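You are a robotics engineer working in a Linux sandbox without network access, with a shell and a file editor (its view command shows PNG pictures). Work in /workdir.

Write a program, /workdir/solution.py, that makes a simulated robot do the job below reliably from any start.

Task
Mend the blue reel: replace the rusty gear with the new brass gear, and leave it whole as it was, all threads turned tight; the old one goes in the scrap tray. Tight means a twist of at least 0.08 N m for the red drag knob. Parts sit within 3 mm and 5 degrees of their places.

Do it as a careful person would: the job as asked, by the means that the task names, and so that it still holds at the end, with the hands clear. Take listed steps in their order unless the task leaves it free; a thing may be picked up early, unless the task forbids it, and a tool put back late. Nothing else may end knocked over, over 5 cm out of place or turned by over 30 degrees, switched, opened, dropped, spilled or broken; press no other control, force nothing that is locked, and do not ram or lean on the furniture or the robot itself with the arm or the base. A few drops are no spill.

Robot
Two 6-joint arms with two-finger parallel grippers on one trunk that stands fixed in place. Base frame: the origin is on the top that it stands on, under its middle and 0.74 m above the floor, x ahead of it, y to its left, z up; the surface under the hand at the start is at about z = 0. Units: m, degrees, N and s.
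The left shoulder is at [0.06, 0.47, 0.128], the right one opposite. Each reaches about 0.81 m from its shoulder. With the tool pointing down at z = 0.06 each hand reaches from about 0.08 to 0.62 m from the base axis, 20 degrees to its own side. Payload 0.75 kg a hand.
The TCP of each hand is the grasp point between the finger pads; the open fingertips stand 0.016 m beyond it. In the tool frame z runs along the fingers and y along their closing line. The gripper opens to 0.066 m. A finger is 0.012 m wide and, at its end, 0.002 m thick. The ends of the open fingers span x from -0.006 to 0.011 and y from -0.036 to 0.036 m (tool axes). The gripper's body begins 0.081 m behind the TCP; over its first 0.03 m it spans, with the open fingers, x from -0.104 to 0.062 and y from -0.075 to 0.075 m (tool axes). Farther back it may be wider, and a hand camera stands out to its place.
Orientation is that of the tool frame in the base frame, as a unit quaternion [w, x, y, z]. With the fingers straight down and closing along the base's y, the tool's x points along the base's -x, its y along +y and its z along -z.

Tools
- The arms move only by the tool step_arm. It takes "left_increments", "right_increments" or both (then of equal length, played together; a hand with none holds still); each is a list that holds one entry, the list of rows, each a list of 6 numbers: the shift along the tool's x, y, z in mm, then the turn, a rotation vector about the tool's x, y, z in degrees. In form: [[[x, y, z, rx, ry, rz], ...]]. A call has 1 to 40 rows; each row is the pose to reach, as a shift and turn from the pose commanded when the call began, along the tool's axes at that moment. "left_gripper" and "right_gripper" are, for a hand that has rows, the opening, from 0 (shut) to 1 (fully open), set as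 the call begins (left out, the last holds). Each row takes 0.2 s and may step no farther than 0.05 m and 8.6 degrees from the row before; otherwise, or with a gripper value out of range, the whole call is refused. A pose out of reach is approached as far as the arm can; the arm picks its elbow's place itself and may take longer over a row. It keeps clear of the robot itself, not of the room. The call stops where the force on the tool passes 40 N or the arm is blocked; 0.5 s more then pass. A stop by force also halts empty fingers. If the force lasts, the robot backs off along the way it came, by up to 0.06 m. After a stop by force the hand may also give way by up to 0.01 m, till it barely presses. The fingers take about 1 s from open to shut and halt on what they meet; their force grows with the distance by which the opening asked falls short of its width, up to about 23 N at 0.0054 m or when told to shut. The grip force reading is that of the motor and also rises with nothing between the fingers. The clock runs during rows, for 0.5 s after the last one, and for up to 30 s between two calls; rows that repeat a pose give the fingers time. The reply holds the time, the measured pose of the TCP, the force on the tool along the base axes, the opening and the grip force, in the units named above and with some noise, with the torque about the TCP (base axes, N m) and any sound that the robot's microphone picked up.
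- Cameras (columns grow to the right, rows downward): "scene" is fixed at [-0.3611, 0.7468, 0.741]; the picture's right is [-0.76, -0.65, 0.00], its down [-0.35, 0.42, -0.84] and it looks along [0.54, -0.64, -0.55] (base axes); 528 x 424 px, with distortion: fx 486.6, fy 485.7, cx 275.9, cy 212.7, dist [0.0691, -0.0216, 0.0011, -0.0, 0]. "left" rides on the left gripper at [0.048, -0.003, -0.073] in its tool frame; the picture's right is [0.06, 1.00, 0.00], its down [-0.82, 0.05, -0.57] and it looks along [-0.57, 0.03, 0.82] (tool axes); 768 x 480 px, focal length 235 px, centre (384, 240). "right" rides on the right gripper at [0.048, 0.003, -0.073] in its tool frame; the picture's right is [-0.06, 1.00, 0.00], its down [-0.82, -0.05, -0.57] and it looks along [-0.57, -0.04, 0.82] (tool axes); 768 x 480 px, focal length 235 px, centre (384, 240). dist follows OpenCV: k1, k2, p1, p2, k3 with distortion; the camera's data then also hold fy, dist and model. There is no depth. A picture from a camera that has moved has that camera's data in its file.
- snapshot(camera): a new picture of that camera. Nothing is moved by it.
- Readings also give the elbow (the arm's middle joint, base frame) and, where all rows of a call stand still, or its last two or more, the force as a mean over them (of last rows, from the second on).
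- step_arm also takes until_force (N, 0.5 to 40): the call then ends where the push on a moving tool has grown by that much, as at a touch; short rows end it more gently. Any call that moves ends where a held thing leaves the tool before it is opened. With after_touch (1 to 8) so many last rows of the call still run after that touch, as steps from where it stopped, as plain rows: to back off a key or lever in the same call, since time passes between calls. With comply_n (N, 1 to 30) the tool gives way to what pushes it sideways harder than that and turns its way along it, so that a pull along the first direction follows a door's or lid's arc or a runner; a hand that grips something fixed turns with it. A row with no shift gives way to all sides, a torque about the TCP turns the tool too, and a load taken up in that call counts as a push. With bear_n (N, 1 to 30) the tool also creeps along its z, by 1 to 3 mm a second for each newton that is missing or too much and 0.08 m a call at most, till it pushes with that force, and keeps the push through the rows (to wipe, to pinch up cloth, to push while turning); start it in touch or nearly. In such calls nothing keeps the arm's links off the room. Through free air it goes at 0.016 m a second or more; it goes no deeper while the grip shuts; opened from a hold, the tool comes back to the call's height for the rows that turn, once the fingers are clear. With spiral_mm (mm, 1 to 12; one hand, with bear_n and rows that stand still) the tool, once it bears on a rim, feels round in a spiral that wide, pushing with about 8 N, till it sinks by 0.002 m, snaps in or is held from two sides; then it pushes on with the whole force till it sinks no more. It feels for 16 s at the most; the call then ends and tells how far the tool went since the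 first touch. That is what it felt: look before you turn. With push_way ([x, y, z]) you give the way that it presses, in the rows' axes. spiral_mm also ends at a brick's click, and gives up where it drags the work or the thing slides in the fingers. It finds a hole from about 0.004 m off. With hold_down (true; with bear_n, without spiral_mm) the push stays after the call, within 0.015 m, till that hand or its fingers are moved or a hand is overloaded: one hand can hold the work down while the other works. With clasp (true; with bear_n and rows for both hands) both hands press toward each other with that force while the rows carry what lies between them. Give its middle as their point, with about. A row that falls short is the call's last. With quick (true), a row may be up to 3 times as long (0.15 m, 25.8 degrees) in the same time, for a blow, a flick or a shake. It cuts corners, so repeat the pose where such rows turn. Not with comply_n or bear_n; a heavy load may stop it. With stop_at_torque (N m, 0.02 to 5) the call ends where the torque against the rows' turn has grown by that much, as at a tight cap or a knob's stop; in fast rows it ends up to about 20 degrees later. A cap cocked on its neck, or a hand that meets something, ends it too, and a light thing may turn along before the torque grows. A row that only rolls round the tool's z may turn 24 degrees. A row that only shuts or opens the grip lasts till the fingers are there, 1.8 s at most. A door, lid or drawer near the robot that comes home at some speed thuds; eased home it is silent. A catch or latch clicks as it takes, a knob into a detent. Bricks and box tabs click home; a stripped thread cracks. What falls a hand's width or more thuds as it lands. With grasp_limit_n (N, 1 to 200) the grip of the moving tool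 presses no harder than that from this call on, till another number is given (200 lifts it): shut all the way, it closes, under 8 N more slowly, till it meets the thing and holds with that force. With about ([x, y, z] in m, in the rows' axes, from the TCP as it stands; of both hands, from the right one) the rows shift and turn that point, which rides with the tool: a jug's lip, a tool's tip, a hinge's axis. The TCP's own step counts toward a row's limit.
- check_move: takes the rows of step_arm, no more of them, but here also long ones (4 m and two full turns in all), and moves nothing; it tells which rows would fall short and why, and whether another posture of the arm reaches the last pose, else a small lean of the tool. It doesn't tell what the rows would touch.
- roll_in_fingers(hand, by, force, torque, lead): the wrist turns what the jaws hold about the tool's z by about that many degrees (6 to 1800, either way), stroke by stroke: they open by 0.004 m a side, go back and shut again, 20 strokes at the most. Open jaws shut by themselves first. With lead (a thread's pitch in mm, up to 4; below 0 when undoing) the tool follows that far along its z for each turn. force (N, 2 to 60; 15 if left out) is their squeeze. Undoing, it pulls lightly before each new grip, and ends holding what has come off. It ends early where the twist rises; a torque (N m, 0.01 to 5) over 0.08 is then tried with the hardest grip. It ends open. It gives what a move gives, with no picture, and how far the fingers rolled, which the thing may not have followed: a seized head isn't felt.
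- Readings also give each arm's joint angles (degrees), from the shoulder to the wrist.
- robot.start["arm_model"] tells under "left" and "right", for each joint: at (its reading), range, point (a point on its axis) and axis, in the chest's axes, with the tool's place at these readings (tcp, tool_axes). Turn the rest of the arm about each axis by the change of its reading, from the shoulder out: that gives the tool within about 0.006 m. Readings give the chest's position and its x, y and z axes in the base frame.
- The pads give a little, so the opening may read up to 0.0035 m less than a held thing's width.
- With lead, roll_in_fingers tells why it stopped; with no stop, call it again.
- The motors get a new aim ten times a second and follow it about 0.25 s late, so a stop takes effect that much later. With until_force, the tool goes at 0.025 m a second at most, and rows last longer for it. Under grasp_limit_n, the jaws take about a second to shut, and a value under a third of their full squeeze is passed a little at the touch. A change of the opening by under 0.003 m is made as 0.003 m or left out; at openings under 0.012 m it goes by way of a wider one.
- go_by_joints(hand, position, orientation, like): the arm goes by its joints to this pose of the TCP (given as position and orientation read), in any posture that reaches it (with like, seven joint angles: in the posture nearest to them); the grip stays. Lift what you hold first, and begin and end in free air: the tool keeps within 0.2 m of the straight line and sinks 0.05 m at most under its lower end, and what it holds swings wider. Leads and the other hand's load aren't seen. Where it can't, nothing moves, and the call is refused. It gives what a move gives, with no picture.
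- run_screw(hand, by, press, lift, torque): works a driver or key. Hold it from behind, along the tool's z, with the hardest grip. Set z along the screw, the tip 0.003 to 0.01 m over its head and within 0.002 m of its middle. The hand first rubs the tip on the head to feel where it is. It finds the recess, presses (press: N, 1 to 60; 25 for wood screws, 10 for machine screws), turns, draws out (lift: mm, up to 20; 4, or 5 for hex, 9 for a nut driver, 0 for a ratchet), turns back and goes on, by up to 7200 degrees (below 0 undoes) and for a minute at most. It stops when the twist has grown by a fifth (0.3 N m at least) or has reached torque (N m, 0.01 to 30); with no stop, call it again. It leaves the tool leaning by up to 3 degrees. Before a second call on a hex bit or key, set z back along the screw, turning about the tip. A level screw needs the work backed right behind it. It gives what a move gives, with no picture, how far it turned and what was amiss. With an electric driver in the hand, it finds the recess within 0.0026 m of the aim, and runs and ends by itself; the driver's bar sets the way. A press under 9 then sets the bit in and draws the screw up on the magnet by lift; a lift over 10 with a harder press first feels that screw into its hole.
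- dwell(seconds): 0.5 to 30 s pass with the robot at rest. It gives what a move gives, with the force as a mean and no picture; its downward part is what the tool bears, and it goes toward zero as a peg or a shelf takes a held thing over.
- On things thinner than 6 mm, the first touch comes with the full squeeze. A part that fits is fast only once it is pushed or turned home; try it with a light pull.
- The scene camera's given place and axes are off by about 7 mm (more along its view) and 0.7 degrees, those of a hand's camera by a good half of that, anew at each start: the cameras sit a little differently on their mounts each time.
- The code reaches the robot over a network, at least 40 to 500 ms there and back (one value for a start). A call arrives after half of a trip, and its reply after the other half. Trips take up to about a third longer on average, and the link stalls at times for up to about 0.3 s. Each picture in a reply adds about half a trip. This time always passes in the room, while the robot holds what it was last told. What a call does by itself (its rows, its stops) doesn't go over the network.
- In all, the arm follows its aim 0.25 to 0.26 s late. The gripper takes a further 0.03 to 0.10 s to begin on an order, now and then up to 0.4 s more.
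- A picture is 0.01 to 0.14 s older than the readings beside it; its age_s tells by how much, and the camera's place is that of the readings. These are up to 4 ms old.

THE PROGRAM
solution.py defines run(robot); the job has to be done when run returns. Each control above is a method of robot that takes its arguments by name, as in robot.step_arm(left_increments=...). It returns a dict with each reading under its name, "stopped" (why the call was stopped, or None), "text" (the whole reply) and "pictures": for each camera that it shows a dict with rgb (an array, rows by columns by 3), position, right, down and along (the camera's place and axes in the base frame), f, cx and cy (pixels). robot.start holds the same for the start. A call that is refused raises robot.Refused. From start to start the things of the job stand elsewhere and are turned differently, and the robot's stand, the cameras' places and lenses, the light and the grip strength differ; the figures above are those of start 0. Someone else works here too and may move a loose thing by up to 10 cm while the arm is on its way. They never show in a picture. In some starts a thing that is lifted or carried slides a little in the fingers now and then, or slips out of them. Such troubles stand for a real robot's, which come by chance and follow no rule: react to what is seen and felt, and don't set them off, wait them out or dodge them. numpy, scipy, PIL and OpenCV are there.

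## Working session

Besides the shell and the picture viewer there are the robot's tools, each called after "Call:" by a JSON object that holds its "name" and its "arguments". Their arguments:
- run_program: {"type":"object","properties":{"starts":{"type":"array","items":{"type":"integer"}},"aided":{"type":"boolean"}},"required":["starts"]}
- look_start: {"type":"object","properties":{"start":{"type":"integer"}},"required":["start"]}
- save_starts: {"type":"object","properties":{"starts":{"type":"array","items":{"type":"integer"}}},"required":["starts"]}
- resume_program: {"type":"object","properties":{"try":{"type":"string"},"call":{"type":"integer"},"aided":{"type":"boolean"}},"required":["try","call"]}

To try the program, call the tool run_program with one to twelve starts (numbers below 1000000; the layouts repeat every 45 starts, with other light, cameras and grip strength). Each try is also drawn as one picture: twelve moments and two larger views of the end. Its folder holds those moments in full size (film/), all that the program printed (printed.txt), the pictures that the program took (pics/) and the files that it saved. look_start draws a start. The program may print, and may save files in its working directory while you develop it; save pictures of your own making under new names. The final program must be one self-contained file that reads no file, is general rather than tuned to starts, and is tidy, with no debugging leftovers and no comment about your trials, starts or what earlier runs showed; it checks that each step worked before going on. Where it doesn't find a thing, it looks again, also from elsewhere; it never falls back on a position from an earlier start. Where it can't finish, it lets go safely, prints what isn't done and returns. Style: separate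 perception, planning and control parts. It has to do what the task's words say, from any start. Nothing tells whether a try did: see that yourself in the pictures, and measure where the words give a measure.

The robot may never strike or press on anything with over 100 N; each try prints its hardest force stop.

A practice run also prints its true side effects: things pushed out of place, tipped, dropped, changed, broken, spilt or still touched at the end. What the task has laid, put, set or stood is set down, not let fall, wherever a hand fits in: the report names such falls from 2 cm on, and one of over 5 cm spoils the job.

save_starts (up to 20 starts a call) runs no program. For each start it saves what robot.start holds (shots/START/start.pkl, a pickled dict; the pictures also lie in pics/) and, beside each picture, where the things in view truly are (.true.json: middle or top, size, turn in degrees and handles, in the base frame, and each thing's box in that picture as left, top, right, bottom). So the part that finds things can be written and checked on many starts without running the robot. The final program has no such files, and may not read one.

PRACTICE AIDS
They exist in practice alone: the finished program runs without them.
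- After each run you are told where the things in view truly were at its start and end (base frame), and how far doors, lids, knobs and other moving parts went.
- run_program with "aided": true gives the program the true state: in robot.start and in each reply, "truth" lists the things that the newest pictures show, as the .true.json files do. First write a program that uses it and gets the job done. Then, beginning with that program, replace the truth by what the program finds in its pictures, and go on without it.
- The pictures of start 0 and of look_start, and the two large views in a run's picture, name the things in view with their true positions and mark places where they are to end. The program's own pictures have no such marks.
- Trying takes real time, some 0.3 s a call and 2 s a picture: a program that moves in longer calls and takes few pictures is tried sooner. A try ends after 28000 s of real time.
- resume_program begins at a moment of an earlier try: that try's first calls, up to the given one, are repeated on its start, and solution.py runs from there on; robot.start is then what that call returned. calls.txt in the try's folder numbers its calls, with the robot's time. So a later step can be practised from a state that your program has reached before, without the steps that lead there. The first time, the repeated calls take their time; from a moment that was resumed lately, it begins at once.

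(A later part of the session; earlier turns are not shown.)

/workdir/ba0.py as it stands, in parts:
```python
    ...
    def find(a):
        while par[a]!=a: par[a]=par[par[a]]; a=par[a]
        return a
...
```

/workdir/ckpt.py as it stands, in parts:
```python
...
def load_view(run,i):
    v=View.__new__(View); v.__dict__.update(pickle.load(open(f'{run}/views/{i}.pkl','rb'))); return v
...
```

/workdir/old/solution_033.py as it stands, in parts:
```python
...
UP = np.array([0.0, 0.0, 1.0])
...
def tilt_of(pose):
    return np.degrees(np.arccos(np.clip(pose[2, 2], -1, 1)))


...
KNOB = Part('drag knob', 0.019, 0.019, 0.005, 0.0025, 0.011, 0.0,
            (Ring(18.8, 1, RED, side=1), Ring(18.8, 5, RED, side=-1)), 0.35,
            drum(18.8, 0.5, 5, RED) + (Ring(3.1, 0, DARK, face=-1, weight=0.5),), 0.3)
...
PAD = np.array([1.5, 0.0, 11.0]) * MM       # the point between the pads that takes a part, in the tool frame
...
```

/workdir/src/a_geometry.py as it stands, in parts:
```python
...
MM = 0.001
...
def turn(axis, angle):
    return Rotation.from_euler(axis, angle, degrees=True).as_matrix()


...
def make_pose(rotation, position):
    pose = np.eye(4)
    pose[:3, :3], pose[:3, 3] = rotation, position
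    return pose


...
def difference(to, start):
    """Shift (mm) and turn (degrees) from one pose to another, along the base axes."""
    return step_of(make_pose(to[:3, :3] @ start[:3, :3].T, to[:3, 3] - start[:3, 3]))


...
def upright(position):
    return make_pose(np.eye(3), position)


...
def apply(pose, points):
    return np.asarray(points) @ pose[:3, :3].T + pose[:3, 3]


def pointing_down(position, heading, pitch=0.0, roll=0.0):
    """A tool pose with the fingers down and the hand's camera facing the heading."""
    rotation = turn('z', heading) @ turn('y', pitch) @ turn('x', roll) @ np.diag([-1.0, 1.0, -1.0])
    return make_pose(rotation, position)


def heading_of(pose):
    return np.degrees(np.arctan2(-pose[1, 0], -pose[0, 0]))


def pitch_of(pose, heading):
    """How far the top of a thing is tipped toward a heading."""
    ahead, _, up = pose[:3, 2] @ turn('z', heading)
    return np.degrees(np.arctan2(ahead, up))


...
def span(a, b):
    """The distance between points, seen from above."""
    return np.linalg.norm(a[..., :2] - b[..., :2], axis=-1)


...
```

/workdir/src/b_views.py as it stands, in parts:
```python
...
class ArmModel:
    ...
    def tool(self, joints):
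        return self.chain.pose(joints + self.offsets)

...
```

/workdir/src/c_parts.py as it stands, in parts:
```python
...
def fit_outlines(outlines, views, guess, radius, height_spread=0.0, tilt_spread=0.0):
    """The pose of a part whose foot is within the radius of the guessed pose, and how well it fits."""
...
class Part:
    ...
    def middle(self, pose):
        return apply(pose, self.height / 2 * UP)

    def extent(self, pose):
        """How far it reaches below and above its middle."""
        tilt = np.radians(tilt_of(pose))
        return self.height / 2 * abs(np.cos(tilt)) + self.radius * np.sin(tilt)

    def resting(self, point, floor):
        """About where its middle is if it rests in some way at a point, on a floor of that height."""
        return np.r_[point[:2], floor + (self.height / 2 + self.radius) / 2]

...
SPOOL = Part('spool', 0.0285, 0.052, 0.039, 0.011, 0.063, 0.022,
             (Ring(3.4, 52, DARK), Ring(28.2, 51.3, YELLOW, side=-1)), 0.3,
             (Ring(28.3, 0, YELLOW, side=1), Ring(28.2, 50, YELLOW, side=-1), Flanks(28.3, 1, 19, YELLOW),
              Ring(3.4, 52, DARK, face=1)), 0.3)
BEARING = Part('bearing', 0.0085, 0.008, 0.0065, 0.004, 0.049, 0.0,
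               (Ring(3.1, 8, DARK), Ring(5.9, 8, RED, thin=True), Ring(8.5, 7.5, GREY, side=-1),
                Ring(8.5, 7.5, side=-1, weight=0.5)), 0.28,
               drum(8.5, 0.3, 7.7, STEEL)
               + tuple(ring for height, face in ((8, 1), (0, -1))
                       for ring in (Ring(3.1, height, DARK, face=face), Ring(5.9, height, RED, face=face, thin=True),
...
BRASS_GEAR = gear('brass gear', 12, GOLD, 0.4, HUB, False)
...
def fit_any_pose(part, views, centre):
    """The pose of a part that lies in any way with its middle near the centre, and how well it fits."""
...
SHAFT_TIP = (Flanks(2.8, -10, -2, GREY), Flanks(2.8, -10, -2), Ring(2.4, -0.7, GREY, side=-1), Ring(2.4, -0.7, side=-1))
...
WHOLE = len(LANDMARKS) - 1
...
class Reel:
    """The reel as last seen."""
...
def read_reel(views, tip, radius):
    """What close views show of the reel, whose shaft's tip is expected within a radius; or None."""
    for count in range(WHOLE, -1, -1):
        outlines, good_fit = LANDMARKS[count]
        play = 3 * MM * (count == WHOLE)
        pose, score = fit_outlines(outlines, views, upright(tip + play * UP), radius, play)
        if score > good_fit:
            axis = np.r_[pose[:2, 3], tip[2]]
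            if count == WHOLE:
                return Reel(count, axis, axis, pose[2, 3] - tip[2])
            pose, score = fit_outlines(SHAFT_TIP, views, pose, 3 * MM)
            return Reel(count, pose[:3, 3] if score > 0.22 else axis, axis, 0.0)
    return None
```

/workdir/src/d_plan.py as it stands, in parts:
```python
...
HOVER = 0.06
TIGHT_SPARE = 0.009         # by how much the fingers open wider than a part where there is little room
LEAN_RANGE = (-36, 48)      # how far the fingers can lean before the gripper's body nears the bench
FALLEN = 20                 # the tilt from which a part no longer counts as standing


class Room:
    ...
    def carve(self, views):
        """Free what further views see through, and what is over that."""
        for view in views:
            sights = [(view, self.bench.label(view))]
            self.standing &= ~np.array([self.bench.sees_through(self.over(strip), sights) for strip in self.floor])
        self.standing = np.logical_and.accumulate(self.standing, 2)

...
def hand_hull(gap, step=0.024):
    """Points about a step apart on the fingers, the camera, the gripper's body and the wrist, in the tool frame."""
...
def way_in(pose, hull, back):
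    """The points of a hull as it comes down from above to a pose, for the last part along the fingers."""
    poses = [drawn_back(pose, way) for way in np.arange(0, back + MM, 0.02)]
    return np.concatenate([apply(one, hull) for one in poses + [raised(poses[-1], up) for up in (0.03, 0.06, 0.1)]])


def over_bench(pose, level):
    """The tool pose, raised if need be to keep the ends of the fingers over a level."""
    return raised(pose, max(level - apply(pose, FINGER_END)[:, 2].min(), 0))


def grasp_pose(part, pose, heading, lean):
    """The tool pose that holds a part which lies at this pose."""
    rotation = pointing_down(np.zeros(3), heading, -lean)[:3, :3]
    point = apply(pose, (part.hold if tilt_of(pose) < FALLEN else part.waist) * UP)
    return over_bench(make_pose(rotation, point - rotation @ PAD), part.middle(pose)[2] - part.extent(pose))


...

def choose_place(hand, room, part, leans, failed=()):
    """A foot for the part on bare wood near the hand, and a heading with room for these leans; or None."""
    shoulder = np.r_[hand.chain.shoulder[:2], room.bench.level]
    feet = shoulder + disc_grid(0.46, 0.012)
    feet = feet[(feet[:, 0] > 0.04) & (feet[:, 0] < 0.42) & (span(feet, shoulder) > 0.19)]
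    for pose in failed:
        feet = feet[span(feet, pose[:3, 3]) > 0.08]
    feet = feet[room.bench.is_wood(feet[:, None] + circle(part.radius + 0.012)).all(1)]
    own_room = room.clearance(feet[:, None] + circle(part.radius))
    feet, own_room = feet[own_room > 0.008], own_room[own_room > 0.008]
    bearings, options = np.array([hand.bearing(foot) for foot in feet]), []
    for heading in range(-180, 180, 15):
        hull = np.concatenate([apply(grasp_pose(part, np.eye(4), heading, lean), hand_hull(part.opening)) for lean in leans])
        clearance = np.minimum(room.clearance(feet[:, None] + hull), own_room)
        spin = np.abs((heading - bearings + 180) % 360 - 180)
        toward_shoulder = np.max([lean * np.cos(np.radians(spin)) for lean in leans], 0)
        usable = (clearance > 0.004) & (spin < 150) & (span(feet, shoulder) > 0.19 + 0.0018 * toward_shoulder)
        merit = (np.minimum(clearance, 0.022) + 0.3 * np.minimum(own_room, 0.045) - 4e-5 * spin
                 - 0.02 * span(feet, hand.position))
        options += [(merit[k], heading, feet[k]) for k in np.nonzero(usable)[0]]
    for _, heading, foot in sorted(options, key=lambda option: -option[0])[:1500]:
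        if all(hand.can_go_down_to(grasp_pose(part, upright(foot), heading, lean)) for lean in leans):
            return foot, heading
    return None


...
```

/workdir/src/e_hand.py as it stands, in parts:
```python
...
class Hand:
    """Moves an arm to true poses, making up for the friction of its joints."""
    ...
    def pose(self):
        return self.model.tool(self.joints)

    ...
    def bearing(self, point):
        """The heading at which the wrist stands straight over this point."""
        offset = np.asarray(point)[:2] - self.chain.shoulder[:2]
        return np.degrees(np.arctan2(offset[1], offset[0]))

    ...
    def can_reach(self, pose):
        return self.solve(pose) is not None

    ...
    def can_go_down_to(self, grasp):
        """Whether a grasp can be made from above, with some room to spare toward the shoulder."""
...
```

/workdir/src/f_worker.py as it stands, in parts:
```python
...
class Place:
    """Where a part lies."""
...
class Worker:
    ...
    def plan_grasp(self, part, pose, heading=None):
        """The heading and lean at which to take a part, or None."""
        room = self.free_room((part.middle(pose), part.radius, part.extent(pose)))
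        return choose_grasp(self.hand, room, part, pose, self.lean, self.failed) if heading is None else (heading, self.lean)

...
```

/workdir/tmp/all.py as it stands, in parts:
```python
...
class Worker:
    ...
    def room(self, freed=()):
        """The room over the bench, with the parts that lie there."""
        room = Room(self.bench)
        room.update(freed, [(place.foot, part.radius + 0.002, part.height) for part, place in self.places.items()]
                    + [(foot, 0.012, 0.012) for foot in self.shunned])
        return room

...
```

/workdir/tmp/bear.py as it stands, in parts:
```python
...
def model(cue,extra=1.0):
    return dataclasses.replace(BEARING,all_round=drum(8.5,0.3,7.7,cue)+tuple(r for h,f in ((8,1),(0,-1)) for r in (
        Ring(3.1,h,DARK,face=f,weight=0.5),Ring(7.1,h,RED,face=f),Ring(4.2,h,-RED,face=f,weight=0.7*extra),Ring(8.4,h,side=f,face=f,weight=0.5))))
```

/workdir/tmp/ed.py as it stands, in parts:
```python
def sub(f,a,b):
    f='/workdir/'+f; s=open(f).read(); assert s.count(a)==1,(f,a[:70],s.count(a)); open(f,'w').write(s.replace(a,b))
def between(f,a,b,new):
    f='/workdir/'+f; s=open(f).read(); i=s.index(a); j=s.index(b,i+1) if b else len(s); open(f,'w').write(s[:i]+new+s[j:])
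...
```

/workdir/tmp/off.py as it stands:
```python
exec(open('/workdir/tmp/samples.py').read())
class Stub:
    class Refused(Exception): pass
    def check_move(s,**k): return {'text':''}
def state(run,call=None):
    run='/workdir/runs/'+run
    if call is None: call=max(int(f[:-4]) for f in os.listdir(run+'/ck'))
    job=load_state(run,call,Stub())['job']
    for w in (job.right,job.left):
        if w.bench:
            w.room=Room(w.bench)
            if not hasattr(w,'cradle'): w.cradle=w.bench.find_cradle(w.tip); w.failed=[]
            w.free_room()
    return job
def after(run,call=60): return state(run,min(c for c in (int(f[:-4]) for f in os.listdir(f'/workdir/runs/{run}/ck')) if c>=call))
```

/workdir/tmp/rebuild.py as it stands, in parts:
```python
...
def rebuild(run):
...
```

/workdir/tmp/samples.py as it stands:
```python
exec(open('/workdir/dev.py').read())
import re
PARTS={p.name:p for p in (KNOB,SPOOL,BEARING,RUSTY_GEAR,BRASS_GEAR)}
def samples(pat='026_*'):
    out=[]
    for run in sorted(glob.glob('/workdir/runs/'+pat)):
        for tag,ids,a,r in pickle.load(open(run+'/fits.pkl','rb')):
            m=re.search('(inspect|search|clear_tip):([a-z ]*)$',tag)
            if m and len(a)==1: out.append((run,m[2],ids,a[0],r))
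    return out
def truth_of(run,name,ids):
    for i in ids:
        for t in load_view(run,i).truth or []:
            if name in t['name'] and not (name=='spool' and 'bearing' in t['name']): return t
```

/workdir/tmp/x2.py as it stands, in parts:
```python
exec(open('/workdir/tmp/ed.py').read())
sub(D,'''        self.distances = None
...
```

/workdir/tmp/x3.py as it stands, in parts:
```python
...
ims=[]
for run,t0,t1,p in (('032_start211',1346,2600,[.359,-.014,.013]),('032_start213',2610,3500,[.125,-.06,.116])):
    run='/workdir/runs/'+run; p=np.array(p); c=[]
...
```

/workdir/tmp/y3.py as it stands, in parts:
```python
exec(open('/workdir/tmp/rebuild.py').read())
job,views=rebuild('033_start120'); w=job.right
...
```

```bash
cd /workdir; cat > tmp/y4.py <<'E'
exec(open('/workdir/tmp/rebuild.py').read())
for run in sys.argv[1:]:
    job,views=rebuild(run)
    for w in (job.right,job.left):
        ids=sorted(k for k in views if k>68 and os.path.exists(f'/workdir/runs/{run}/pics/{k:03d}_{w.hand.side}.png'))
        tip=w.tip; i=0; out=[]
        while i+2<len(ids):
            V=[views[k] for k in ids[i:i+3]]
            if ids[i+2]-ids[i]<=6 and all(span(v.tool[:3,3],tip)<0.025 and abs(v.tool[2,3]-V[0].tool[2,3])<0.003 and v.tool[2,3]>.19 for v in V) and abs((heading_of(V[0].tool)-heading_of(V[1].tool))%360-90)<10:
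                r=read_reel(V,tip,0.008); i+=3
                if r and r.count<WHOLE:
                    p,s=fit_outlines(SHAFT_TIP,V,upright(r.axis),3*MM); d=(p[:3,3]-r.axis)@turn('z',w.hand.bearing(tip))/MM
                    print(run,w.hand.side,ids[i-3],r.count,round(s,3),d[:2].round(1),round(np.hypot(*d[:2]),1),flush=True)
                if r: tip=r.axis
            else: i+=1
E
(python3 tmp/y4.py 029_start{90,91,92,93,94,95,96,97,98,99,100} > tmp/tipsA.txt 2>&1 &) ; python3 tmp/y4.py 029_start101 033_start{114,115,116,117,118,119,121,122,123} > tmp/tipsB.txt 2>&1; sleep 30; cat tmp/tips[AB].txt | wc -l; cat tmp/tips[AB].txt | awk '{print $NF, $0}' | sort -n -r | head -30
```

```text
217
6.1 033_start117 right 278 1 0.258 [6.1 0.6] 6.1
5.9 033_start117 right 191 1 0.252 [ 5.8 -0.9] 5.9
5.3 033_start117 right 738 1 0.259 [ 5.3 -0.4] 5.3
1.5 029_start98 right 364 3 0.586 [1.5 0.1] 1.5
1.4 033_start122 right 364 3 0.594 [1.4 0.1] 1.4
1.4 029_start99 right 390 3 0.612 [ 1.4 -0.1] 1.4
1.4 029_start96 right 362 3 0.575 [1.4 0.1] 1.4
1.4 029_start95 right 399 3 0.592 [ 1.4 -0.3] 1.4
1.4 029_start90 right 608 3 0.565 [ 1.2 -0.6] 1.4
1.4 029_start90 right 520 3 0.573 [ 1.3 -0.5] 1.4
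1.4 029_start90 right 495 3 0.563 [ 1.3 -0.5] 1.4
1.3 029_start98 right 147 3 0.59 [1.3 0. ] 1.3
1.3 029_start97 right 360 3 0.618 [ 1.3 -0.1] 1.3
1.3 029_start90 right 584 3 0.573 [ 1.3 -0.2] 1.3
1.2 033_start121 right 363 3 0.577 [1.2 0.4] 1.2
1.2 033_start118 right 146 3 0.623 [ 1.  -0.6] 1.2
1.2 029_start90 right 146 3 0.565 [ 1.1 -0.4] 1.2
1.1 033_start122 right 200 1 0.324 [-0.9  0.6] 1.1
1.1 033_start122 left 237 0 0.483 [-0.1  1.1] 1.1
1.1 033_start115 right 146 3 0.576 [ 1.  -0.5] 1.1
1.1 029_start91 right 276 1 0.336 [-0.4  1. ] 1.1
1.0 033_start122 right 187 1 0.321 [-0.8  0.5] 1.0
1.0 033_start121 right 149 3 0.575 [0.9 0.4] 1.0
1.0 033_start119 right 147 3 0.586 [ 0.9 -0.3] 1.0
1.0 033_start117 right 512 1 0.251 [-0.9  0.4] 1.0
1.0 033_start117 right 148 3 0.596 [ 1.  -0.1] 1.0
1.0 029_start96 right 148 3 0.575 [ 1.  -0.1] 1.0
1.0 029_start94 right 152 3 0.559 [ 0.9 -0.4] 1.0
1.0 029_start92 right 165 2 0.319 [-0.7  0.7] 1.0
1.0 029_start91 right 353 3 0.591 [ 1.  -0.1] 1.0
```

```bash
cd /workdir; awk 'NR>=40 {printf "%s:%s:%s ", $1,$2,substr($4,1,2)}' runs/033_start121/calls.txt | fold -w 230; echo; grep -n dwell runs/033_start123/calls.txt;  cat tracer.py | head -120; cat tmp/trace
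```

```text
40:103.8:st 41:104.2:sn 42:108.5:st 43:108.9:sn 44:111.9:st 45:112.3:sn 46:122.7:st 47:123.0:sn 48:129.5:st 49:129.8:sn 50:132.7:st 51:133.1:sn 52:135.2:st 53:135.6:sn 54:148.2:st 55:153.9:st 56:154.3:sn 57:156.6:st 58:157.0:sn 59
:158.8:st 60:159.2:sn 61:161.2:st 62:163.9:st 63:165.6:st 64:167.1:st 65:169.1:st 66:173.4:st 67:175.1:st 68:179.2:st 69:180.9:st 70:185.0:st 71:186.7:st 72:190.8:st 73:192.4:st 74:196.6:st 75:198.3:st 76:202.4:st 77:204.1:st 78:2
08.2:st 79:209.8:st 80:213.9:st 81:215.6:st 82:219.7:st 83:221.4:st 84:225.4:st 85:227.3:st 86:231.4:st 87:233.1:st 88:237.2:st 89:239.3:st 90:243.3:st 91:245.0:st 92:249.1:st 93:251.0:st 94:255.2:st 95:256.5:st 96:258.2:st 97:259
.7:st 98:265.8:st 99:266.2:sn 100:268.4:st 101:268.8:sn 102:270.6:st 103:270.9:sn 104:273.0:st 105:274.7:st 106:276.7:st 107:278.6:st 108:279.4:ch 109:284.6:st 110:286.1:st 111:287.6:st 112:289.1:st 113:290.8:st 114:292.1:st 115:2
93.8:st 116:295.5:st 117:301.8:st 118:302.2:sn 119:304.4:st 120:304.8:sn 121:306.5:st 122:306.8:sn 123:308.9:st 124:311.0:st 125:312.5:st 126:316.0:st 127:316.8:ch 128:322.0:st 129:323.5:st 130:325.0:st 131:326.5:st 132:328.2:st 1
33:329.4:st 134:331.1:st 135:332.8:st 136:340.9:st 137:341.3:sn 138:343.4:st 139:343.8:sn 140:345.5:st 141:345.8:sn 142:348.6:st 143:350.8:st 144:352.3:st 145:355.4:st 146:356.2:ch 147:361.9:st 148:363.4:st 149:364.9:st 150:366.4:
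st 151:368.1:st 152:369.4:st 153:371.1:st 154:372.8:st 155:379.1:st 156:379.5:sn 157:381.6:st 158:381.9:sn 159:383.7:st 160:384.1:sn 161:391.4:st 162:391.8:sn 163:400.8:st 164:402.3:st 165:402.7:sn 166:410.7:st 167:411.1:sn 168:41
3.2:st 169:413.5:sn 170:415.2:st 171:415.6:sn 172:418.4:st 173:420.9:st 174:422.4:st 175:425.8:st 176:426.5:ch 177:432.4:st 178:434.0:st 179:435.5:st 180:437.1:st 181:438.8:st 182:440.1:st 183:441.8:st 184:443.4:st 185:445.4:st 18
6:445.7:sn 187:454.3:st 188:454.7:sn 189:463.8:st 190:465.1:st 191:465.5:sn 192:473.4:st 193:473.8:sn 194:476.0:st 195:476.4:sn 196:478.0:st 197:478.4:sn 198:484.1:st 199:488.8:st 200:489.2:sn 201:491.2:st 202:491.6:sn 203:493.3:s
t 204:493.7:sn 205:495.3:ch 206:495.7:ch 207:496.1:ch 208:496.5:ch 209:496.8:ch 210:497.2:ch 211:497.6:ch 212:498.0:ch 213:498.4:ch 214:503.7:st 215:504.1:sn 216:506.3:st 217:506.7:sn 218:508.5:st 219:508.9:sn 220:510.7:st 221:512
.6:st 222:514.3:st 223:516.0:st 224:517.4:st 225:518.9:st 226:520.6:st 227:525.9:st 228:526.3:sn 229:528.0:st 230:529.9:st 231:531.8:st 232:533.9:st 233:536.0:st 234:537.9:st 235:541.0:st 236:542.2:st 237:543.9:st 238:546.4:st 239
:551.1:st 240:556.8:st 241:557.2:sn 242:559.3:st 243:559.6:sn 244:561.3:st 245:561.7:sn 246:563.2:ch 247:563.5:ch 248:564.0:ch 249:564.3:ch 250:564.7:ch 251:565.1:ch 252:565.5:ch 253:565.9:ch 254:571.2:st 255:571.6:sn 256:573.7:st
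 257:574.1:sn 258:576.0:st 259:576.4:sn 260:578.1:st 261:580.0:st 262:581.7:st 263:583.4:st 264:584.9:st 265:586.3:st 266:588.0:st 267:593.8:st 268:594.2:sn 269:595.9:st 270:597.9:st 271:599.9:st 272:601.8:st 273:604.5:st 274:605.
8:st 275:607.4:st 276:609.5:st 277:612.4:st 278:612.8:sn 279:615.0:st 280:615.3:sn 281:617.0:st 282:617.4:sn 283:618.9:ch 284:619.2:ch 285:619.6:ch 286:620.0:ch 287:620.4:ch 288:620.8:ch 289:621.2:ch 290:621.5:ch 291:627.4:st 292:
627.8:sn 293:629.9:st 294:630.2:sn 295:631.9:st 296:632.3:sn 297:633.9:st 298:635.4:st 299:637.1:st 300:638.8:st 301:640.2:st 302:641.7:st 303:643.4:st 304:648.5:st 305:648.9:sn 306:651.0:st 307:652.9:st 308:654.8:st 309:656.9:st 
310:659.0:st 311:660.8:st 312:663.3:st 313:664.6:st 314:666.4:st 315:668.3:st 316:671.2:st 317:671.6:sn 318:673.6:st 319:674.0:sn 320:675.7:st 321:676.1:sn 322:677.4:ch 323:677.8:ch 324:678.1:ch 325:678.6:ch 326:678.9:ch 327:679.3
:ch 328:684.3:st 329:684.6:sn 330:686.7:st 331:687.0:sn 332:688.7:st 333:689.1:sn 334:690.7:st 335:692.2:st 336:693.7:st 337:695.4:st 338:696.9:st 339:698.9:st 340:700.6:st 341:705.7:st 342:706.1:sn 343:707.8:st 344:709.7:st 345:7
11.6:st 346:713.7:st 347:715.8:st 348:717.9:st 349:720.0:st 350:721.9:st 351:723.1:st 352:724.8:st 353:726.2:st 354:729.2:st 355:729.5:sn 356:731.7:st 357:732.1:sn 358:733.7:st 359:734.1:sn 360:736.2:st 361:738.7:st 362:740.2:st 3
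63:741.5:st 364:743.0:st 365:747.1:st 366:748.8:st 367:752.9:st 368:754.8:st 369:758.9:st 370:760.6:st 371:764.7:st 372:766.6:st 373:770.8:st 374:772.5:st 375:776.7:st 376:778.4:st 377:782.7:st 378:784.4:st 379:788.5:st 380:790.2:
st 381:799.1:st 382:803.2:st 383:804.9:st 384:808.9:st 385:810.4:st 386:811.9:st 387:814.4:st 388:816.3:dw 389:817.6:st 390:819.1:st 391:821.0:st 392:827.2:st 393:827.6:sn 394:829.7:st 395:830.0:sn 396:831.7:st 397:832.1:sn 398:83
4.1:st 399:836.6:st 400:838.3:st 401:839.6:st 402:841.6:st 403:850.6:st 404:854.7:st 405:856.3:st 406:860.4:st 407:861.9:st 408:863.3:st 409:865.8:st 410:867.7:dw 411:869.0:st 412:870.5:st 413:872.4:st 414:878.5:st 415:878.9:sn 41
6:881.1:st 417:881.4:sn 418:883.1:st 419:883.6:sn 420:885.8:st 421:888.2:st 422:889.9:st 423:891.2:st 424:892.7:st 425:900.7:st 426:902.0:st 427:903.6:st 428:905.3:st 429:906.6:st 430:907.7:go 431:911.8:st 432:912.2:sn 433:914.3:s
t 434:914.7:sn 435:916.4:st 436:916.8:sn 437:918.9:st 438:920.4:st 439:922.1:st 440:923.4:st 441:924.9:st 442:926.1:st 443:927.6:st 444:928.9:st 445:930.2:st 446:931.5:st 447:932.8:st 448:935.4:st 449:936.6:st 450:938.3:st 451:940
.0:st 452:942.1:st 453:942.5:sn 454:944.6:st 455:945.0:sn 456:946.6:st 457:947.0:sn 458:952.1:st 
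224:224 463.2 s dwell
# development wrapper: logs what the program does, keeps checkpoints, resumes from them
import pickle,time,traceback,functools,glob,os,json,shutil,resource
for f in sorted(glob.glob('/workdir/src/[a-y]_*.py')): exec(compile(open(f).read(),f,'exec'))
exec(open('/workdir/ckpt.py').read())
np.set_printoptions(precision=4,suppress=True,linewidth=220)
class T: f=None; nviews=0; stack=[]; clock=0; calls=0; fits=[]; extra={}; job=None; stage=None; truth={}; hook=None
def L(*a): print(f'{T.clock:5.0f}',' '*len(T.stack),*a,file=T.f,flush=True)
def short(x):
    if isinstance(x,Part): return x.name
    if isinstance(x,np.ndarray) and x.shape==(4,4): return f'{(x[:3,3]*1e3).round(1)} t{tilt_of(x):.1f}'
    if isinstance(x,np.ndarray) and x.shape==(3,): return str((x*1e3).round(1))
    if isinstance(x,(float,np.floating)): return '%.4g'%x
    if isinstance(x,tuple) and 0<len(x)<4 and not isinstance(x[0],(Ring,Flanks)): return '('+', '.join(map(short,x))+')'
    if isinstance(x,(bool,int,np.integer,np.bool_,str)) or x is None: return str(x)
    if type(x).__name__=='Tray': return f'tray {short(x.middle)} {x.angle}'
    return '.'
def checkpoint():
    if T.job is not None: save_state(f'ck/{T.calls}.pkl',dict(job=T.job,stage=T.stage,nviews=T.nviews))
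def wrap(owner,name,after=None,head=True):
    if not (hasattr(owner,name) if owner else name in globals()): return
    fn=getattr(owner,name) if owner else globals()[name]
    @functools.wraps(fn)
    def g(*a,**k):
        if head and not T.stack: checkpoint()
        if head: L('>',name,*[s for s in map(short,a) if s!='.'],f'#{T.calls}' if not T.stack else '')
        T.stack.append(name+(':'+a[1].name if len(a)>1 and isinstance(a[1],Part) else ''))
        try: r=fn(*a,**k)
        except Trouble as e:
            T.stack.pop()
            if not getattr(e,'told',0): L('!!',name,e); e.told=1
            raise
        except BaseException: T.stack.pop(); raise
        T.stack.pop()
        if after: L('<',name,after(r,*a))
        return r
    setattr(owner,name,g) if owner else globals().__setitem__(name,g)
_note=Hand.note
def note(s,r):
    _note(s,r); T.clock=r.get('clock',T.clock)
    if r.get('stopped'): L('STOP',r['stopped'],short(s.position),'gap',s.gap)
    snd=[l for l in r.get('text','').split('\n') if any(w in l.lower() for w in ('sound','heard','thud','click','crack','short','clear of'))]
    if snd and T.clock: L('SOUND',[x[:120] for x in snd])
Hand.note=note
def look(s):
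    r=s.robot.snapshot(camera=s.side); v=View(r['pictures'][s.side],s.joints).correct(s.model); v.id=T.nviews; T.nviews+=1
    v.tag=s.side+' '+'/'.join(T.stack); v.gap=s.gap; v.clock=T.clock; v.truth=r.get('truth'); save_view(v)
    for t in v.truth or []:
        if any(n in t['name'] for n in ('gear','spool','knob','tray','blue reel')) and 'bulk' not in t['name']:
            x=np.r_[np.array(t['centre'])*1e3,t['tilt']]; T.truth[t['name']]=t
            if np.abs(x-T.extra.get(t['name'],x+9)).max()>3: L('TRUE',t['name'],x); T.extra[t['name']]=x
    return v
Hand.look=look
_binit=Bench.__init__
def binit(s,views,points): _binit(s,views,points); s.made_from=([v.id for v in views],points)
Bench.__init__=binit
def err(r,s,*p): return f'{short(s.position)} err {difference(s.pose,[x for x in p if isinstance(x,np.ndarray) and x.shape==(4,4)][-1])[:3].round(1)} gap {s.gap}'
for m in ('move','travel'): wrap(Hand,m,err,False)
wrap(Hand,'anchor',lambda r,s:s.aim_known,False)
wrap(Hand,'set_gap',lambda r,s,*a:f'{s.gap} {short(s.position)}',False)
wrap(Hand,'roll_by',lambda r,s,*a:f'{r} j7 {s.joints[5]:.0f} twist {s.twist:.3f} gap {s.gap} {short(s.position)}',False)
wrap(Hand,'dip',lambda r,s,c,t:f'stays {(r-t[2])*1e3:.1f} off {((apply(s.pose,c)-t)*1e3).round(1)[:2]}',False)
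wrap(Hand,'line_up',lambda r,s,*a:'',False)
def fitlog(r,o,v,*a): T.fits.append(('/'.join(T.stack),[x.id for x in v],a,r)); return f'views {[x.id for x in v]} from {short(a[0])} -> {short(r)}'
_fit=fit_outlines
wrap(None,'fit_outlines',fitlog,False); _wfit=fit_outlines
def fit_outlines(*a,**k): return (_fit if T.stack and T.stack[-1].startswith('fit_any_pose') else _wfit)(*a,**k)
wrap(None,'search_outlines',fitlog,False)
wrap(None,'fit_any_pose',lambda r,p,v,c:fitlog(r,p,v,c)+f' middle {short(p.middle(r[0]))}',False)
wrap(None,'calibrate',lambda r,m,v:f'{len(r)} {m.errors.round(1)}',False)
wrap(None,'choose_grasp',lambda r,h,room,part,pose,*a:'none' if r is None else f'{short(r)} pitch {pitch_of(pose,r[0]):.0f} room {1e3*room.clearance(way_in(grasp_pose(part,pose,*r),hand_hull(2*part.radius+TIGHT_SPARE,0.012),HOVER)):.0f}',False)
wrap(None,'choose_place',lambda r,h,room,part,leans,*a:'none' if r is None else f'{short(r)} leans {leans} room {1e3*room.clearance(apply(grasp_pose(part,upright(r[0]),r[1],max(leans)),hand_hull(part.opening))):.0f}',False)
wrap(None,'read_reel',lambda r,*a:r and f'count {r.count} tip {short(r.tip)} axis {short(r.axis)} lift {r.lift*1e3:.1f}',False)
wrap(Bench,'find_cradle',lambda r,*a:r.angle,False)
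wrap(Hand,'feel_way',lambda r,*a:r,False)
wrap(Bench,'find_tray',lambda r,*a:short(r),False)
wrap(Bench,'new_things',lambda r,s,v,*a:f'views {[x.id for x in v]} '+' '.join(short(x) for x in r),False)
for m,f in list(vars(Worker).items()):
    if callable(f) and m not in ('__init__','look_from','room','check_grip','holding','holds','let_go','view_reel','look_round','take_knob','likely_places','known_things','travel','free_room','plan_grasp'):
        wrap(Worker,m,(lambda r,s,*a:f'held {short(s.held)} lean {s.held_lean:.0f}') if m in ('grip','see_held') else None)
class Counted:
    def __init__(s,r): s.r=r; s.start=r.start; s.Refused=r.Refused
    def __getattr__(s,n):
        def g(**k):
            if T.hook: T.hook(s,n,k)
            T.calls+=1; return getattr(s.r,n)(**k)
        return g
_run=run; _init=Repair.__init__; _persist=Repair.persist
def init(s,r):
    if T.job is None: _init(s,r)
    else: s.__dict__.update(T.job.__dict__)
    T.job=s
def persist(s,stage):
    if T.extra.get('skip') and stage.__name__!=T.stage: return True
    T.extra['skip']=False; T.stage=stage.__name__; L('=====',T.stage); return _persist(s,stage)
Repair.__init__=init; Repair.persist=persist
def run(robot):
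    T.f=open('log.txt','w'); T.nviews=0; T.fits=[]; T.stack=[]; T.extra={}; T.job=None; T.calls=0; T.hook=None; t0=time.time()
    robot=Counted(robot); os.makedirs('ck',exist_ok=True); os.makedirs('views',exist_ok=True)
    pickle.dump({k:x for k,x in robot.start.items() if k!='pictures'},open('start.pkl','wb'))
    try:
        script=None
        if 'arm_model' not in robot.start or robot.start.get('clock',1)>0:
            how=json.load(open('/workdir/resume.json')); src='/workdir/runs/'+how['try']; script=how.get('script')
            st=load_state(src,how['call'],robot,copy=True); T.job,T.stage,T.nviews=st['job'],st['stage'],st['nviews']; T.calls=how['call']
            for w in (T.job.left,T.job.right):
                if w.bench: w.room=Room(w.bench); w.free_room()
            shutil.copy(src+'/start.pkl','start.pkl'); T.extra['skip']=True
        elif os.path.exists('/workdir/sabotage.py'): exec(open('/workdir/sabotage.py').read(),globals(),dict(robot=robot))
        if script: globals().update(robot=robot,job=T.job); exec(open('/workdir/'+script).read(),globals())
        else: _run(robot)
    except BaseException: L(traceback.format_exc()); print('FAILED',T.clock,traceback.format_exc().splitlines()[-1])
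    T.stack=[]; checkpoint()
    L('done real',round(time.time()-t0),'cpu',round(time.process_time()),'views',T.nviews,'calls',T.calls,'MB',resource.getrusage(0).ru_maxrss//1024)
    pickle.dump(T.fits,open('fits.pkl','wb'))
#!/bin/bash
echo "exec(open('/workdir/tracer.py').read())" > /workdir/solution.py
```

```bash
cd /workdir; cat > solution.py <<'E'
def run(robot):
    s=robot.start
    print([l for l in s.get('text').split('\n') if l.startswith(('right_pos','right_fi','right_force','right_joint a'))])
    r=robot.snapshot(camera='right'); print([t for t in r.get('truth') or [] if 'knob' in t['name'] or 'gold' in t['name']])
E
cat > tmp/y3.py <<'E'
exec(open('/workdir/tmp/rebuild.py').read())
job,views=rebuild('033_start121'); w=job.right
print(w.tip,w.hand.model.errors); pickle.dump((w.tip,w.hand.model),open('/workdir/tmp/m121.pkl','wb'))
E
python3 tmp/y3.py
```

```text
[ 0.1528 -0.0005  0.1738] [-0.601  -1.7454  3.0363  0.1051 -0.1284  0.3067 -0.     -0.3274  0.2403 -0.6518  0.7032  2.259 ]
```

Call:
{"name": "resume_program", "arguments": {"try": "033_start121", "call": 387, "aided": true}}

```text
start 121: the program ran to its end; ended at 815 s after 1 calls; force stops 0; side effects: none; picture: runs/044_start121/film.png
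truly, at the start (base frame, m): brass gear middle [0.223, 0.228, 0.01], turned 31.0 degrees; gold spool middle [0.155, 0.0, 0.133], turned -90.0 degrees; red drag knob middle [0.155, 0.0, 0.169], turned -90.0 degrees; surf scrap top [0.085, -0.231, 0.004], turned -67.0 degrees; blue reel middle [0.168, 0.021, 0.091], turned -90.0 degrees; leaflet middle [0.469, -0.122, 0.133], turned -84.0 degrees; reel cradle middle [0.155, 0.0, 0.02], turned -90.0 degrees; scrap tray middle [0.085, -0.231, 0.011], turned -67.0 degrees; service mat middle [0.14, 0.261, 0.002], turned -68.0 degrees
truly, at the end (base frame, m): brass gear middle [0.155, 0.0, 0.116], turned 7.0 degrees; gold spool middle [0.155, 0.0, 0.133], turned -90.0 degrees; red drag knob middle [0.155, 0.0, 0.17], turned 179.0 degrees; rusty gear middle [0.083, -0.234, 0.01], turned -124.0 degrees; surf scrap top [0.085, -0.231, 0.004], turned -67.0 degrees; blue reel middle [0.168, 0.02, 0.091], turned -90.0 degrees; reel cradle middle [0.155, 0.0, 0.02], turned -90.0 degrees; scrap tray middle [0.085, -0.231, 0.011], turned -67.0 degrees; service mat middle [0.14, 0.261, 0.002], turned -68.0 degrees; leaflet middle [0.469, -0.122, 0.133], turned -84.0 degrees
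['right_position: [0.1505, 0.0038, 0.1814]', 'right_force: [5.0, 25.5, 5.9]', 'right_finger_gap: 0.0499', 'right_finger_force: 0.0', 'right_joint angles: [78.9, 24.8, 0.0, 64.1, 0.5, 90.4, -164.4]']
[{'name': 'gold spool', 'centre': [0.155, 0.0, 0.133], 'size': [0.057, 0.057, 0.052], 'yaw': -90.0, 'tilt': 0, 'foot_top_z': [0.107, 0.159]}, {'name': 'red drag knob', 'centre': [0.155, 0.0, 0.17], 'size': [0.038, 0.038, 0.019], 'yaw': 179.0, 'tilt': 0, 'foot_top_z': [0.161, 0.18]}]
```

```bash
cd /workdir; cp old/solution_033.py solution.py; cat > tmp/y3.py <<'E'
exec(open('/workdir/tmp/off.py').read())
tip,M=pickle.load(open('/workdir/tmp/m121.pkl','rb'))
p=M.tool(np.array([78.9, 24.8, 64.1, 0.5, 90.4, -164.4])); print(p[:3,3], tilt_of(p), tip+(-KNOB.seat+KNOB.hold+PAD[2])*UP)
E
python3 tmp/y3.py; grep -h "dip stays" runs/032_start20*/log.txt | head -0; python3 - <<'E'
import glob,re
# fingertip height over the target in take_knob (traced runs)
for f in sorted(glob.glob('/workdir/runs/03[12]_start*/log.txt')+glob.glob('/workdir/runs/028_start*/log.txt')):
    t=open(f).read(); i=t.find('> tighten_knob')
    if i>0:
        m=re.findall(r'< move .* err \[(.*?)\]',t[i:i+2500]); print(f.split('/')[-2],m[:4], len(re.findall('in the way of',t)))
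E
```

```text
[ 0.1528 -0.0002  0.1831] 179.85458643836893 [ 0.1528 -0.0005  0.1788]
028_start77 [' 1.  -0.6  0.4', '-1.  -0.8 -1.6', '0.1 1.7 1.2'] 0
028_start79 ['-0.3 -0.4 -0.6', '-0.  -0.2 -1.5', '-0.   0.   1.1'] 0
028_start80 ['-0.3 -0.3 -0.2', '-0.1 -0.6 -0.9', '-0.1 -0.3  1.2'] 0
028_start81 ['-1.1  0.2 -1.8', ' 0.2 -0.5 -1.6', '0.4 0.3 3. '] 0
028_start83 ['-0.3  0.2 -1.2', '-0.1  0.2  0.6', '-0.3 -0.7  2.3'] 0
028_start84 [' 0.4  0.4 -1.1', '-0.1  0.1  0.6', '-0.1 -0.3  1.5'] 0
028_start85 ['0.  0.1 0.7', '-0.  -0.2  0.2', '-0.  -0.2  0.5'] 0
```

```bash
cd /workdir; cat tmp/ed.py; cat > tmp/p2.py <<'E'
exec(open('/workdir/tmp/ed.py').read())
sub(P,"""            return Reel(count, pose[:3, 3] if score > 0.22 else axis, axis, 0.0)""",
"""            seen = score > 0.22 and span(pose[:3, 3], axis) < 2 * MM
            return Reel(count, pose[:3, 3] if seen else axis, axis, 0.0)""")
sub(P,"""    def resting(self, point, floor):""",
'''    def width(self, askew):
        """How wide it is along a line; askew is the cosine of the angle between that line and its axis."""
        return 2 * self.radius * np.sqrt(1 - askew ** 2) + self.height * askew

    def resting(self, point, floor):''')
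sub(D,"""FALLEN = 20                 # the tilt from which a part no longer counts as standing
""","""FALLEN = 20                 # the tilt from which a part no longer counts as standing
SQUARING = 0.45             # how askew a part may lie for the shutting fingers to square it
""")
between(D,"def grasp_pose(","def choose_place(",'''def askew_of(pose, heading):
    """The cosine of the angle between a fallen part's axis and the closing line of the fingers; zero if it stands."""
    return min(abs(pose[:3, 2] @ turn('z', heading)[:, 1]), 1) * (tilt_of(pose) > FALLEN)


def grasp_pose(part, pose, heading, lean):
    """The tool pose that holds a part which lies at this pose."""
    rotation = pointing_down(np.zeros(3), heading, -lean)[:3, :3]
    height = part.hold if tilt_of(pose) < FALLEN else part.waist if askew_of(pose, heading) < SQUARING else part.height / 2
    grasp = make_pose(rotation, apply(pose, height * UP) - rotation @ PAD)
    return over_bench(grasp, part.middle(pose)[2] - part.extent(pose))


def tight_opening(part, pose, heading):
    askew = askew_of(pose, heading)
    return part.width(askew * (askew > SQUARING)) + TIGHT_SPARE


def choose_grasp(hand, room, part, pose, wanted, failed=()):
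    """The heading and lean of a grasp with room, or None.

    At best the part then stands at the wanted lean; at worst it is held askew and can only be moved to a freer place."""
    bearing, options = hand.bearing(pose[:3, 3]), []
    for spin in np.arange(-160, 161, 10 if tilt_of(pose) < FALLEN else 4):
        askew, opening = askew_of(pose, bearing + spin), tight_opening(part, pose, bearing + spin)
        hull = hand_hull(opening, 0.012)
        for lean in {wanted, 0, -18, 24, -27, 36, *LEAN_RANGE} if opening < hand.FULL_GAP + MM else ():
            grasp = grasp_pose(part, pose, bearing + spin, lean)
            clearance = room.clearance(way_in(grasp, hull, HOVER))
            standing_lean = lean + pitch_of(pose, bearing + spin)
            left_over = abs(standing_lean - np.clip(standing_lean, *LEAN_RANGE))
            awkward = 0.3 if askew > SQUARING else (0.05 * askew + 0.1 * (askew > 0.2) + 0.001 * left_over
                                                    + 0.022 * (abs(standing_lean - wanted) > 1))
            failures = sum(np.linalg.norm(difference(grasp, other)) < 35 for other in failed)
            merit = (min(clearance, 0.025) + 4 * min(clearance, 0.006) - 6e-5 * abs(spin) - 1e-4 * abs(lean)
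                     - awkward - 0.03 * failures)
            options += [(merit, bearing + spin, lean)] * bool(clearance > -0.0005)
    for _, heading, lean in sorted(options, reverse=True):
        if hand.can_go_down_to(grasp_pose(part, pose, heading, lean)):
            return heading, lean
    return None


def choose_opening(room, part, pose, heading, lean):
    """How wide to open the fingers for a grasp."""
    tight, grasp = tight_opening(part, pose, heading), grasp_pose(part, pose, heading, lean)
    spare = room.clearance(way_in(grasp, hand_hull(tight, 0.012), HOVER)) - 0.002
    return min(tight + np.clip(2 * spare, 0, TIGHT_SPARE), Hand.FULL_GAP)


''')
E
python3 tmp/p2.py; grep -n "def choose_place" -B6 src/d_plan.py | head -12
cat > tmp/y3.py <<'E'
exec(open('/workdir/tmp/rebuild.py').read())
Hand.can_go_to=Hand.can_reach
def report(w,part,pose):
    t=time.time(); g=w.plan_grasp(part,pose); print(part.name,'tilt',round(tilt_of(pose)),part.middle(pose),g,'t',round(time.time()-t,1))
    if g: print('  askew',askew_of(pose,g[0]),'opening',choose_opening(w.room,part,pose,*g))
    best=[]; b=w.hand.bearing(pose[:3,3])
    for spin in np.arange(-160,161,8):
        hull=hand_hull(tight_opening(part,pose,b+spin),0.012)
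        for l in (-36,-27,-18,0,24,36,48):
            g=grasp_pose(part,pose,b+spin,l)
            if w.hand.can_reach(g): best.append((round(1e3*float(w.room.clearance(way_in(g,hull,HOVER))),1),int(b+spin),l,round(float(askew_of(pose,b+spin)),2)))
    print('  ',sorted(best)[::-1][:8])
job,views=rebuild('033_start120'); w=job.right
job.places[KNOB]=Place(upright([.239,-.279,0]),'right'); job.places[SPOOL]=Place(upright([.238,-.375,0]),'right')
V=[views[k] for k in (246,249,253,255)]; w.room.carve(V)
report(w,BEARING,fit_any_pose(BEARING,V,BEARING.resting(np.array([.173,-.134,.008]),w.bench.level))[0])
for run,ids,part,c in (('032_start211',range(162,166),BRASS_GEAR,[.359,-.014,.013]),('032_start213',range(331,335),KNOB,[.125,-.06,.116])):
    job=state(run); V=[load_view('/workdir/runs/'+run,i) for i in ids]; w=job.left if V[0].tag.startswith('left') else job.right
    w.room.carve(V); pose,s=fit_any_pose(part,V,np.array(c)); print(run,w.hand.side,s); report(w,part,pose)
E
python3 tmp/y3.py
```

```text
def sub(f,a,b):
    f='/workdir/'+f; s=open(f).read(); assert s.count(a)==1,(f,a[:70],s.count(a)); open(f,'w').write(s.replace(a,b))
def between(f,a,b,new):
    f='/workdir/'+f; s=open(f).read(); i=s.index(a); j=s.index(b,i+1) if b else len(s); open(f,'w').write(s[:i]+new+s[j:])
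G='src/a_geometry.py'; V='src/b_views.py'; P='src/c_parts.py'; T='src/c_table.py'; D='src/d_plan.py'; H='src/e_hand.py'; W='src/f_worker.py'; J='src/g_job.py'
139-    """How wide to open the fingers for a grasp."""
140-    tight, grasp = tight_opening(part, pose, heading), grasp_pose(part, pose, heading, lean)
141-    spare = room.clearance(way_in(grasp, hand_hull(tight, 0.012), HOVER)) - 0.002
142-    return min(tight + np.clip(2 * spare, 0, TIGHT_SPARE), Hand.FULL_GAP)
143-
144-
145:def choose_place(hand, room, part, leans, failed=()):
bearing tilt 81 [ 0.1728 -0.1349  0.0089] None t 0.6
   [(-0.8, 71, 48, 0.4), (-2.0, 71, 36, 0.4), (-2.0, -72, -36, 0.85), (-2.2, -88, -18, 0.68), (-2.3, -64, -36, 0.91), (-2.3, -88, -27, 0.68), (-2.5, 215, -36, 0.21), (-2.5, -56, -36, 0.96)]
032_start211 right 0.4713742695347631
brass gear tilt 55 [ 0.3558 -0.0157  0.0176] None t 0.6
   [(-6.9, 0, 24, 0.05), (-7.2, 0, 48, 0.05), (-7.2, 0, 36, 0.05), (-7.4, 8, 24, 0.06), (-7.6, 184, -18, 0.01), (-8.4, 8, 36, 0.06), (-8.5, 184, -27, 0.01), (-9.2, 8, 48, 0.06)]
032_start213 right 0.4034031141240107
drag knob tilt 99 [ 0.1305 -0.0627  0.1196] (np.float64(106.89062108266101), 0) t 0.6
  askew 0.9396718786940135 opening 0.03985269649758542
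   [(0.6, -73, 0, 0.94), (0.5, 102, 0, 0.96), (0.5, 94, -18, 0.98), (0.3, 102, -27, 0.96), (0.3, -41, 0, 0.63), (0.3, -65, -36, 0.89), (-0.1, 94, 24, 0.98), (-0.1, 94, 0, 0.98)]
```

```bash
cd /workdir; cat > tmp/p2.py <<'E'
exec(open('/workdir/tmp/ed.py').read())
between(D,"def grasp_pose(","def choose_place(",'''def grasp_pose(part, pose, heading, lean, shift=0.0):
    """The tool pose that holds a part which lies at this pose; shift sets the pads off toward the heading."""
    rotation = pointing_down(np.zeros(3), heading, -lean)[:3, :3]
    height = part.hold if tilt_of(pose) < FALLEN else part.waist if askew_of(pose, heading) < SQUARING else part.height / 2
    point = apply(pose, height * UP) + shift * turn('z', heading)[:, 0]
    return over_bench(make_pose(rotation, point - rotation @ PAD), part.middle(pose)[2] - part.extent(pose))


def tight_opening(part, pose, heading):
    askew = askew_of(pose, heading)
    return part.width(askew * (askew > SQUARING)) + TIGHT_SPARE


def awkwardness(part, pose, heading, lean, wanted):
    """How much is left to do after a grasp.

    At best the part then stands at the wanted lean; at worst it is held askew and can only be moved to a freer place."""
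    askew, standing_lean = askew_of(pose, heading), lean + pitch_of(pose, heading)
    if askew > SQUARING:
        return 0.3
    left_over = abs(standing_lean - np.clip(standing_lean, *LEAN_RANGE))
    return 0.05 * askew + 0.1 * (askew > 0.2) + 0.001 * left_over + 0.022 * (abs(standing_lean - wanted) > 1)


def choose_grasp(hand, room, part, pose, wanted, failed=()):
    """The heading, lean and shift of a grasp, or None. One that may graze something is the last resort."""
    bearing, options = hand.bearing(pose[:3, 3]), []
    for spin in np.arange(-160, 161, 10 if tilt_of(pose) < FALLEN else 4):
        heading = bearing + spin
        opening = tight_opening(part, pose, heading)
        hull = hand_hull(opening, 0.012)
        for lean, shift in product({wanted, 0, -18, 24, -27, 36, *LEAN_RANGE}, (0.0, -4 * MM, 4 * MM)):
            grasp = grasp_pose(part, pose, heading, lean, shift)
            clearance = room.clearance(way_in(grasp, hull, HOVER))
            failures = sum(np.linalg.norm(difference(grasp, other)) < 35 for other in failed)
            merit = (min(clearance, 0.025) + 4 * min(clearance, 0.006) - 0.5 * (clearance < -0.0005)
                     - 6e-5 * abs(spin) - 1e-4 * abs(lean) - 8 * abs(shift) - 0.03 * failures
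                     - awkwardness(part, pose, heading, lean, wanted))
            if clearance > -0.004 and opening < hand.FULL_GAP + MM:
                options.append((merit, heading, lean, shift))
    for _, *grasp in sorted(options, reverse=True):
        if hand.can_go_down_to(grasp_pose(part, pose, *grasp)):
            return grasp
    return None


def choose_opening(room, part, pose, grasp):
    """How wide to open the fingers for a grasp."""
    tight = tight_opening(part, pose, grasp[0])
    spare = room.clearance(way_in(grasp_pose(part, pose, *grasp), hand_hull(tight, 0.012), HOVER)) - 0.002
    return min(tight + np.clip(2 * spare, 0, TIGHT_SPARE), Hand.FULL_GAP)


''')
E
python3 tmp/p2.py; sed -i 's/choose_opening(w.room,part,pose,\*g)/choose_opening(w.room,part,pose,g)/; s/for l in (-36,-27,-18,0,24,36,48):/for l,sh in product((-36,-27,-18,0,24,36,48),(0,-.004,.004)):/; s/g=grasp_pose(part,pose,b+spin,l)$/g=grasp_pose(part,pose,b+spin,l,sh)/; s/int(b+spin),l,round/int(b+spin),l,sh,round/' tmp/y3.py; python3 tmp/y3.py
```

```text
bearing tilt 81 [ 0.1728 -0.1349  0.0089] [np.float64(-88.86329224898579), -18, 0.004] t 1.2
  askew 0.6804555465140373 opening 0.026901063527944045
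   [(1.7, -88, -18, 0.004, 0.68), (1.4, -88, -27, 0.004, 0.68), (0.5, 71, 36, -0.004, 0.4), (-0.4, -80, -18, 0.004, 0.77), (-0.6, -80, -27, 0.004, 0.77), (-0.8, 103, 24, -0.004, 0.81), (-0.8, 71, 48, 0, 0.4), (-1.0, -72, -36, 0.004, 0.85)]
032_start211 right 0.4713742695347631
brass gear tilt 55 [ 0.3558 -0.0157  0.0176] [np.float64(4.58228042482839), 24, -0.004] t 1.0
  askew 0.00505329678207413 opening 0.033
   [(-2.9, 0, 24, -0.004, 0.05), (-3.7, 8, 24, -0.004, 0.06), (-3.9, 184, -18, 0.004, 0.01), (-4.6, 0, 36, -0.004, 0.05), (-4.9, 8, 36, -0.004, 0.06), (-5.0, 184, -27, 0.004, 0.01), (-5.6, -7, 24, -0.004, 0.16), (-5.8, 176, -18, 0.004, 0.11)]
032_start213 right 0.4034031141240107
drag knob tilt 99 [ 0.1305 -0.0627  0.1196] [np.float64(106.89062108266101), 0, 0.0] t 1.1
  askew 0.9396718786940135 opening 0.03985269649758542
   [(1.5, -73, 0, 0.004, 0.94), (0.9, -57, 0, -0.004, 0.82), (0.7, -73, 0, -0.004, 0.94), (0.6, 102, -18, -0.004, 0.96), (0.6, -73, 0, 0, 0.94), (0.6, -73, -18, -0.004, 0.94), (0.5, 102, 0, 0, 0.96), (0.5, 102, -36, -0.004, 0.96)]
```

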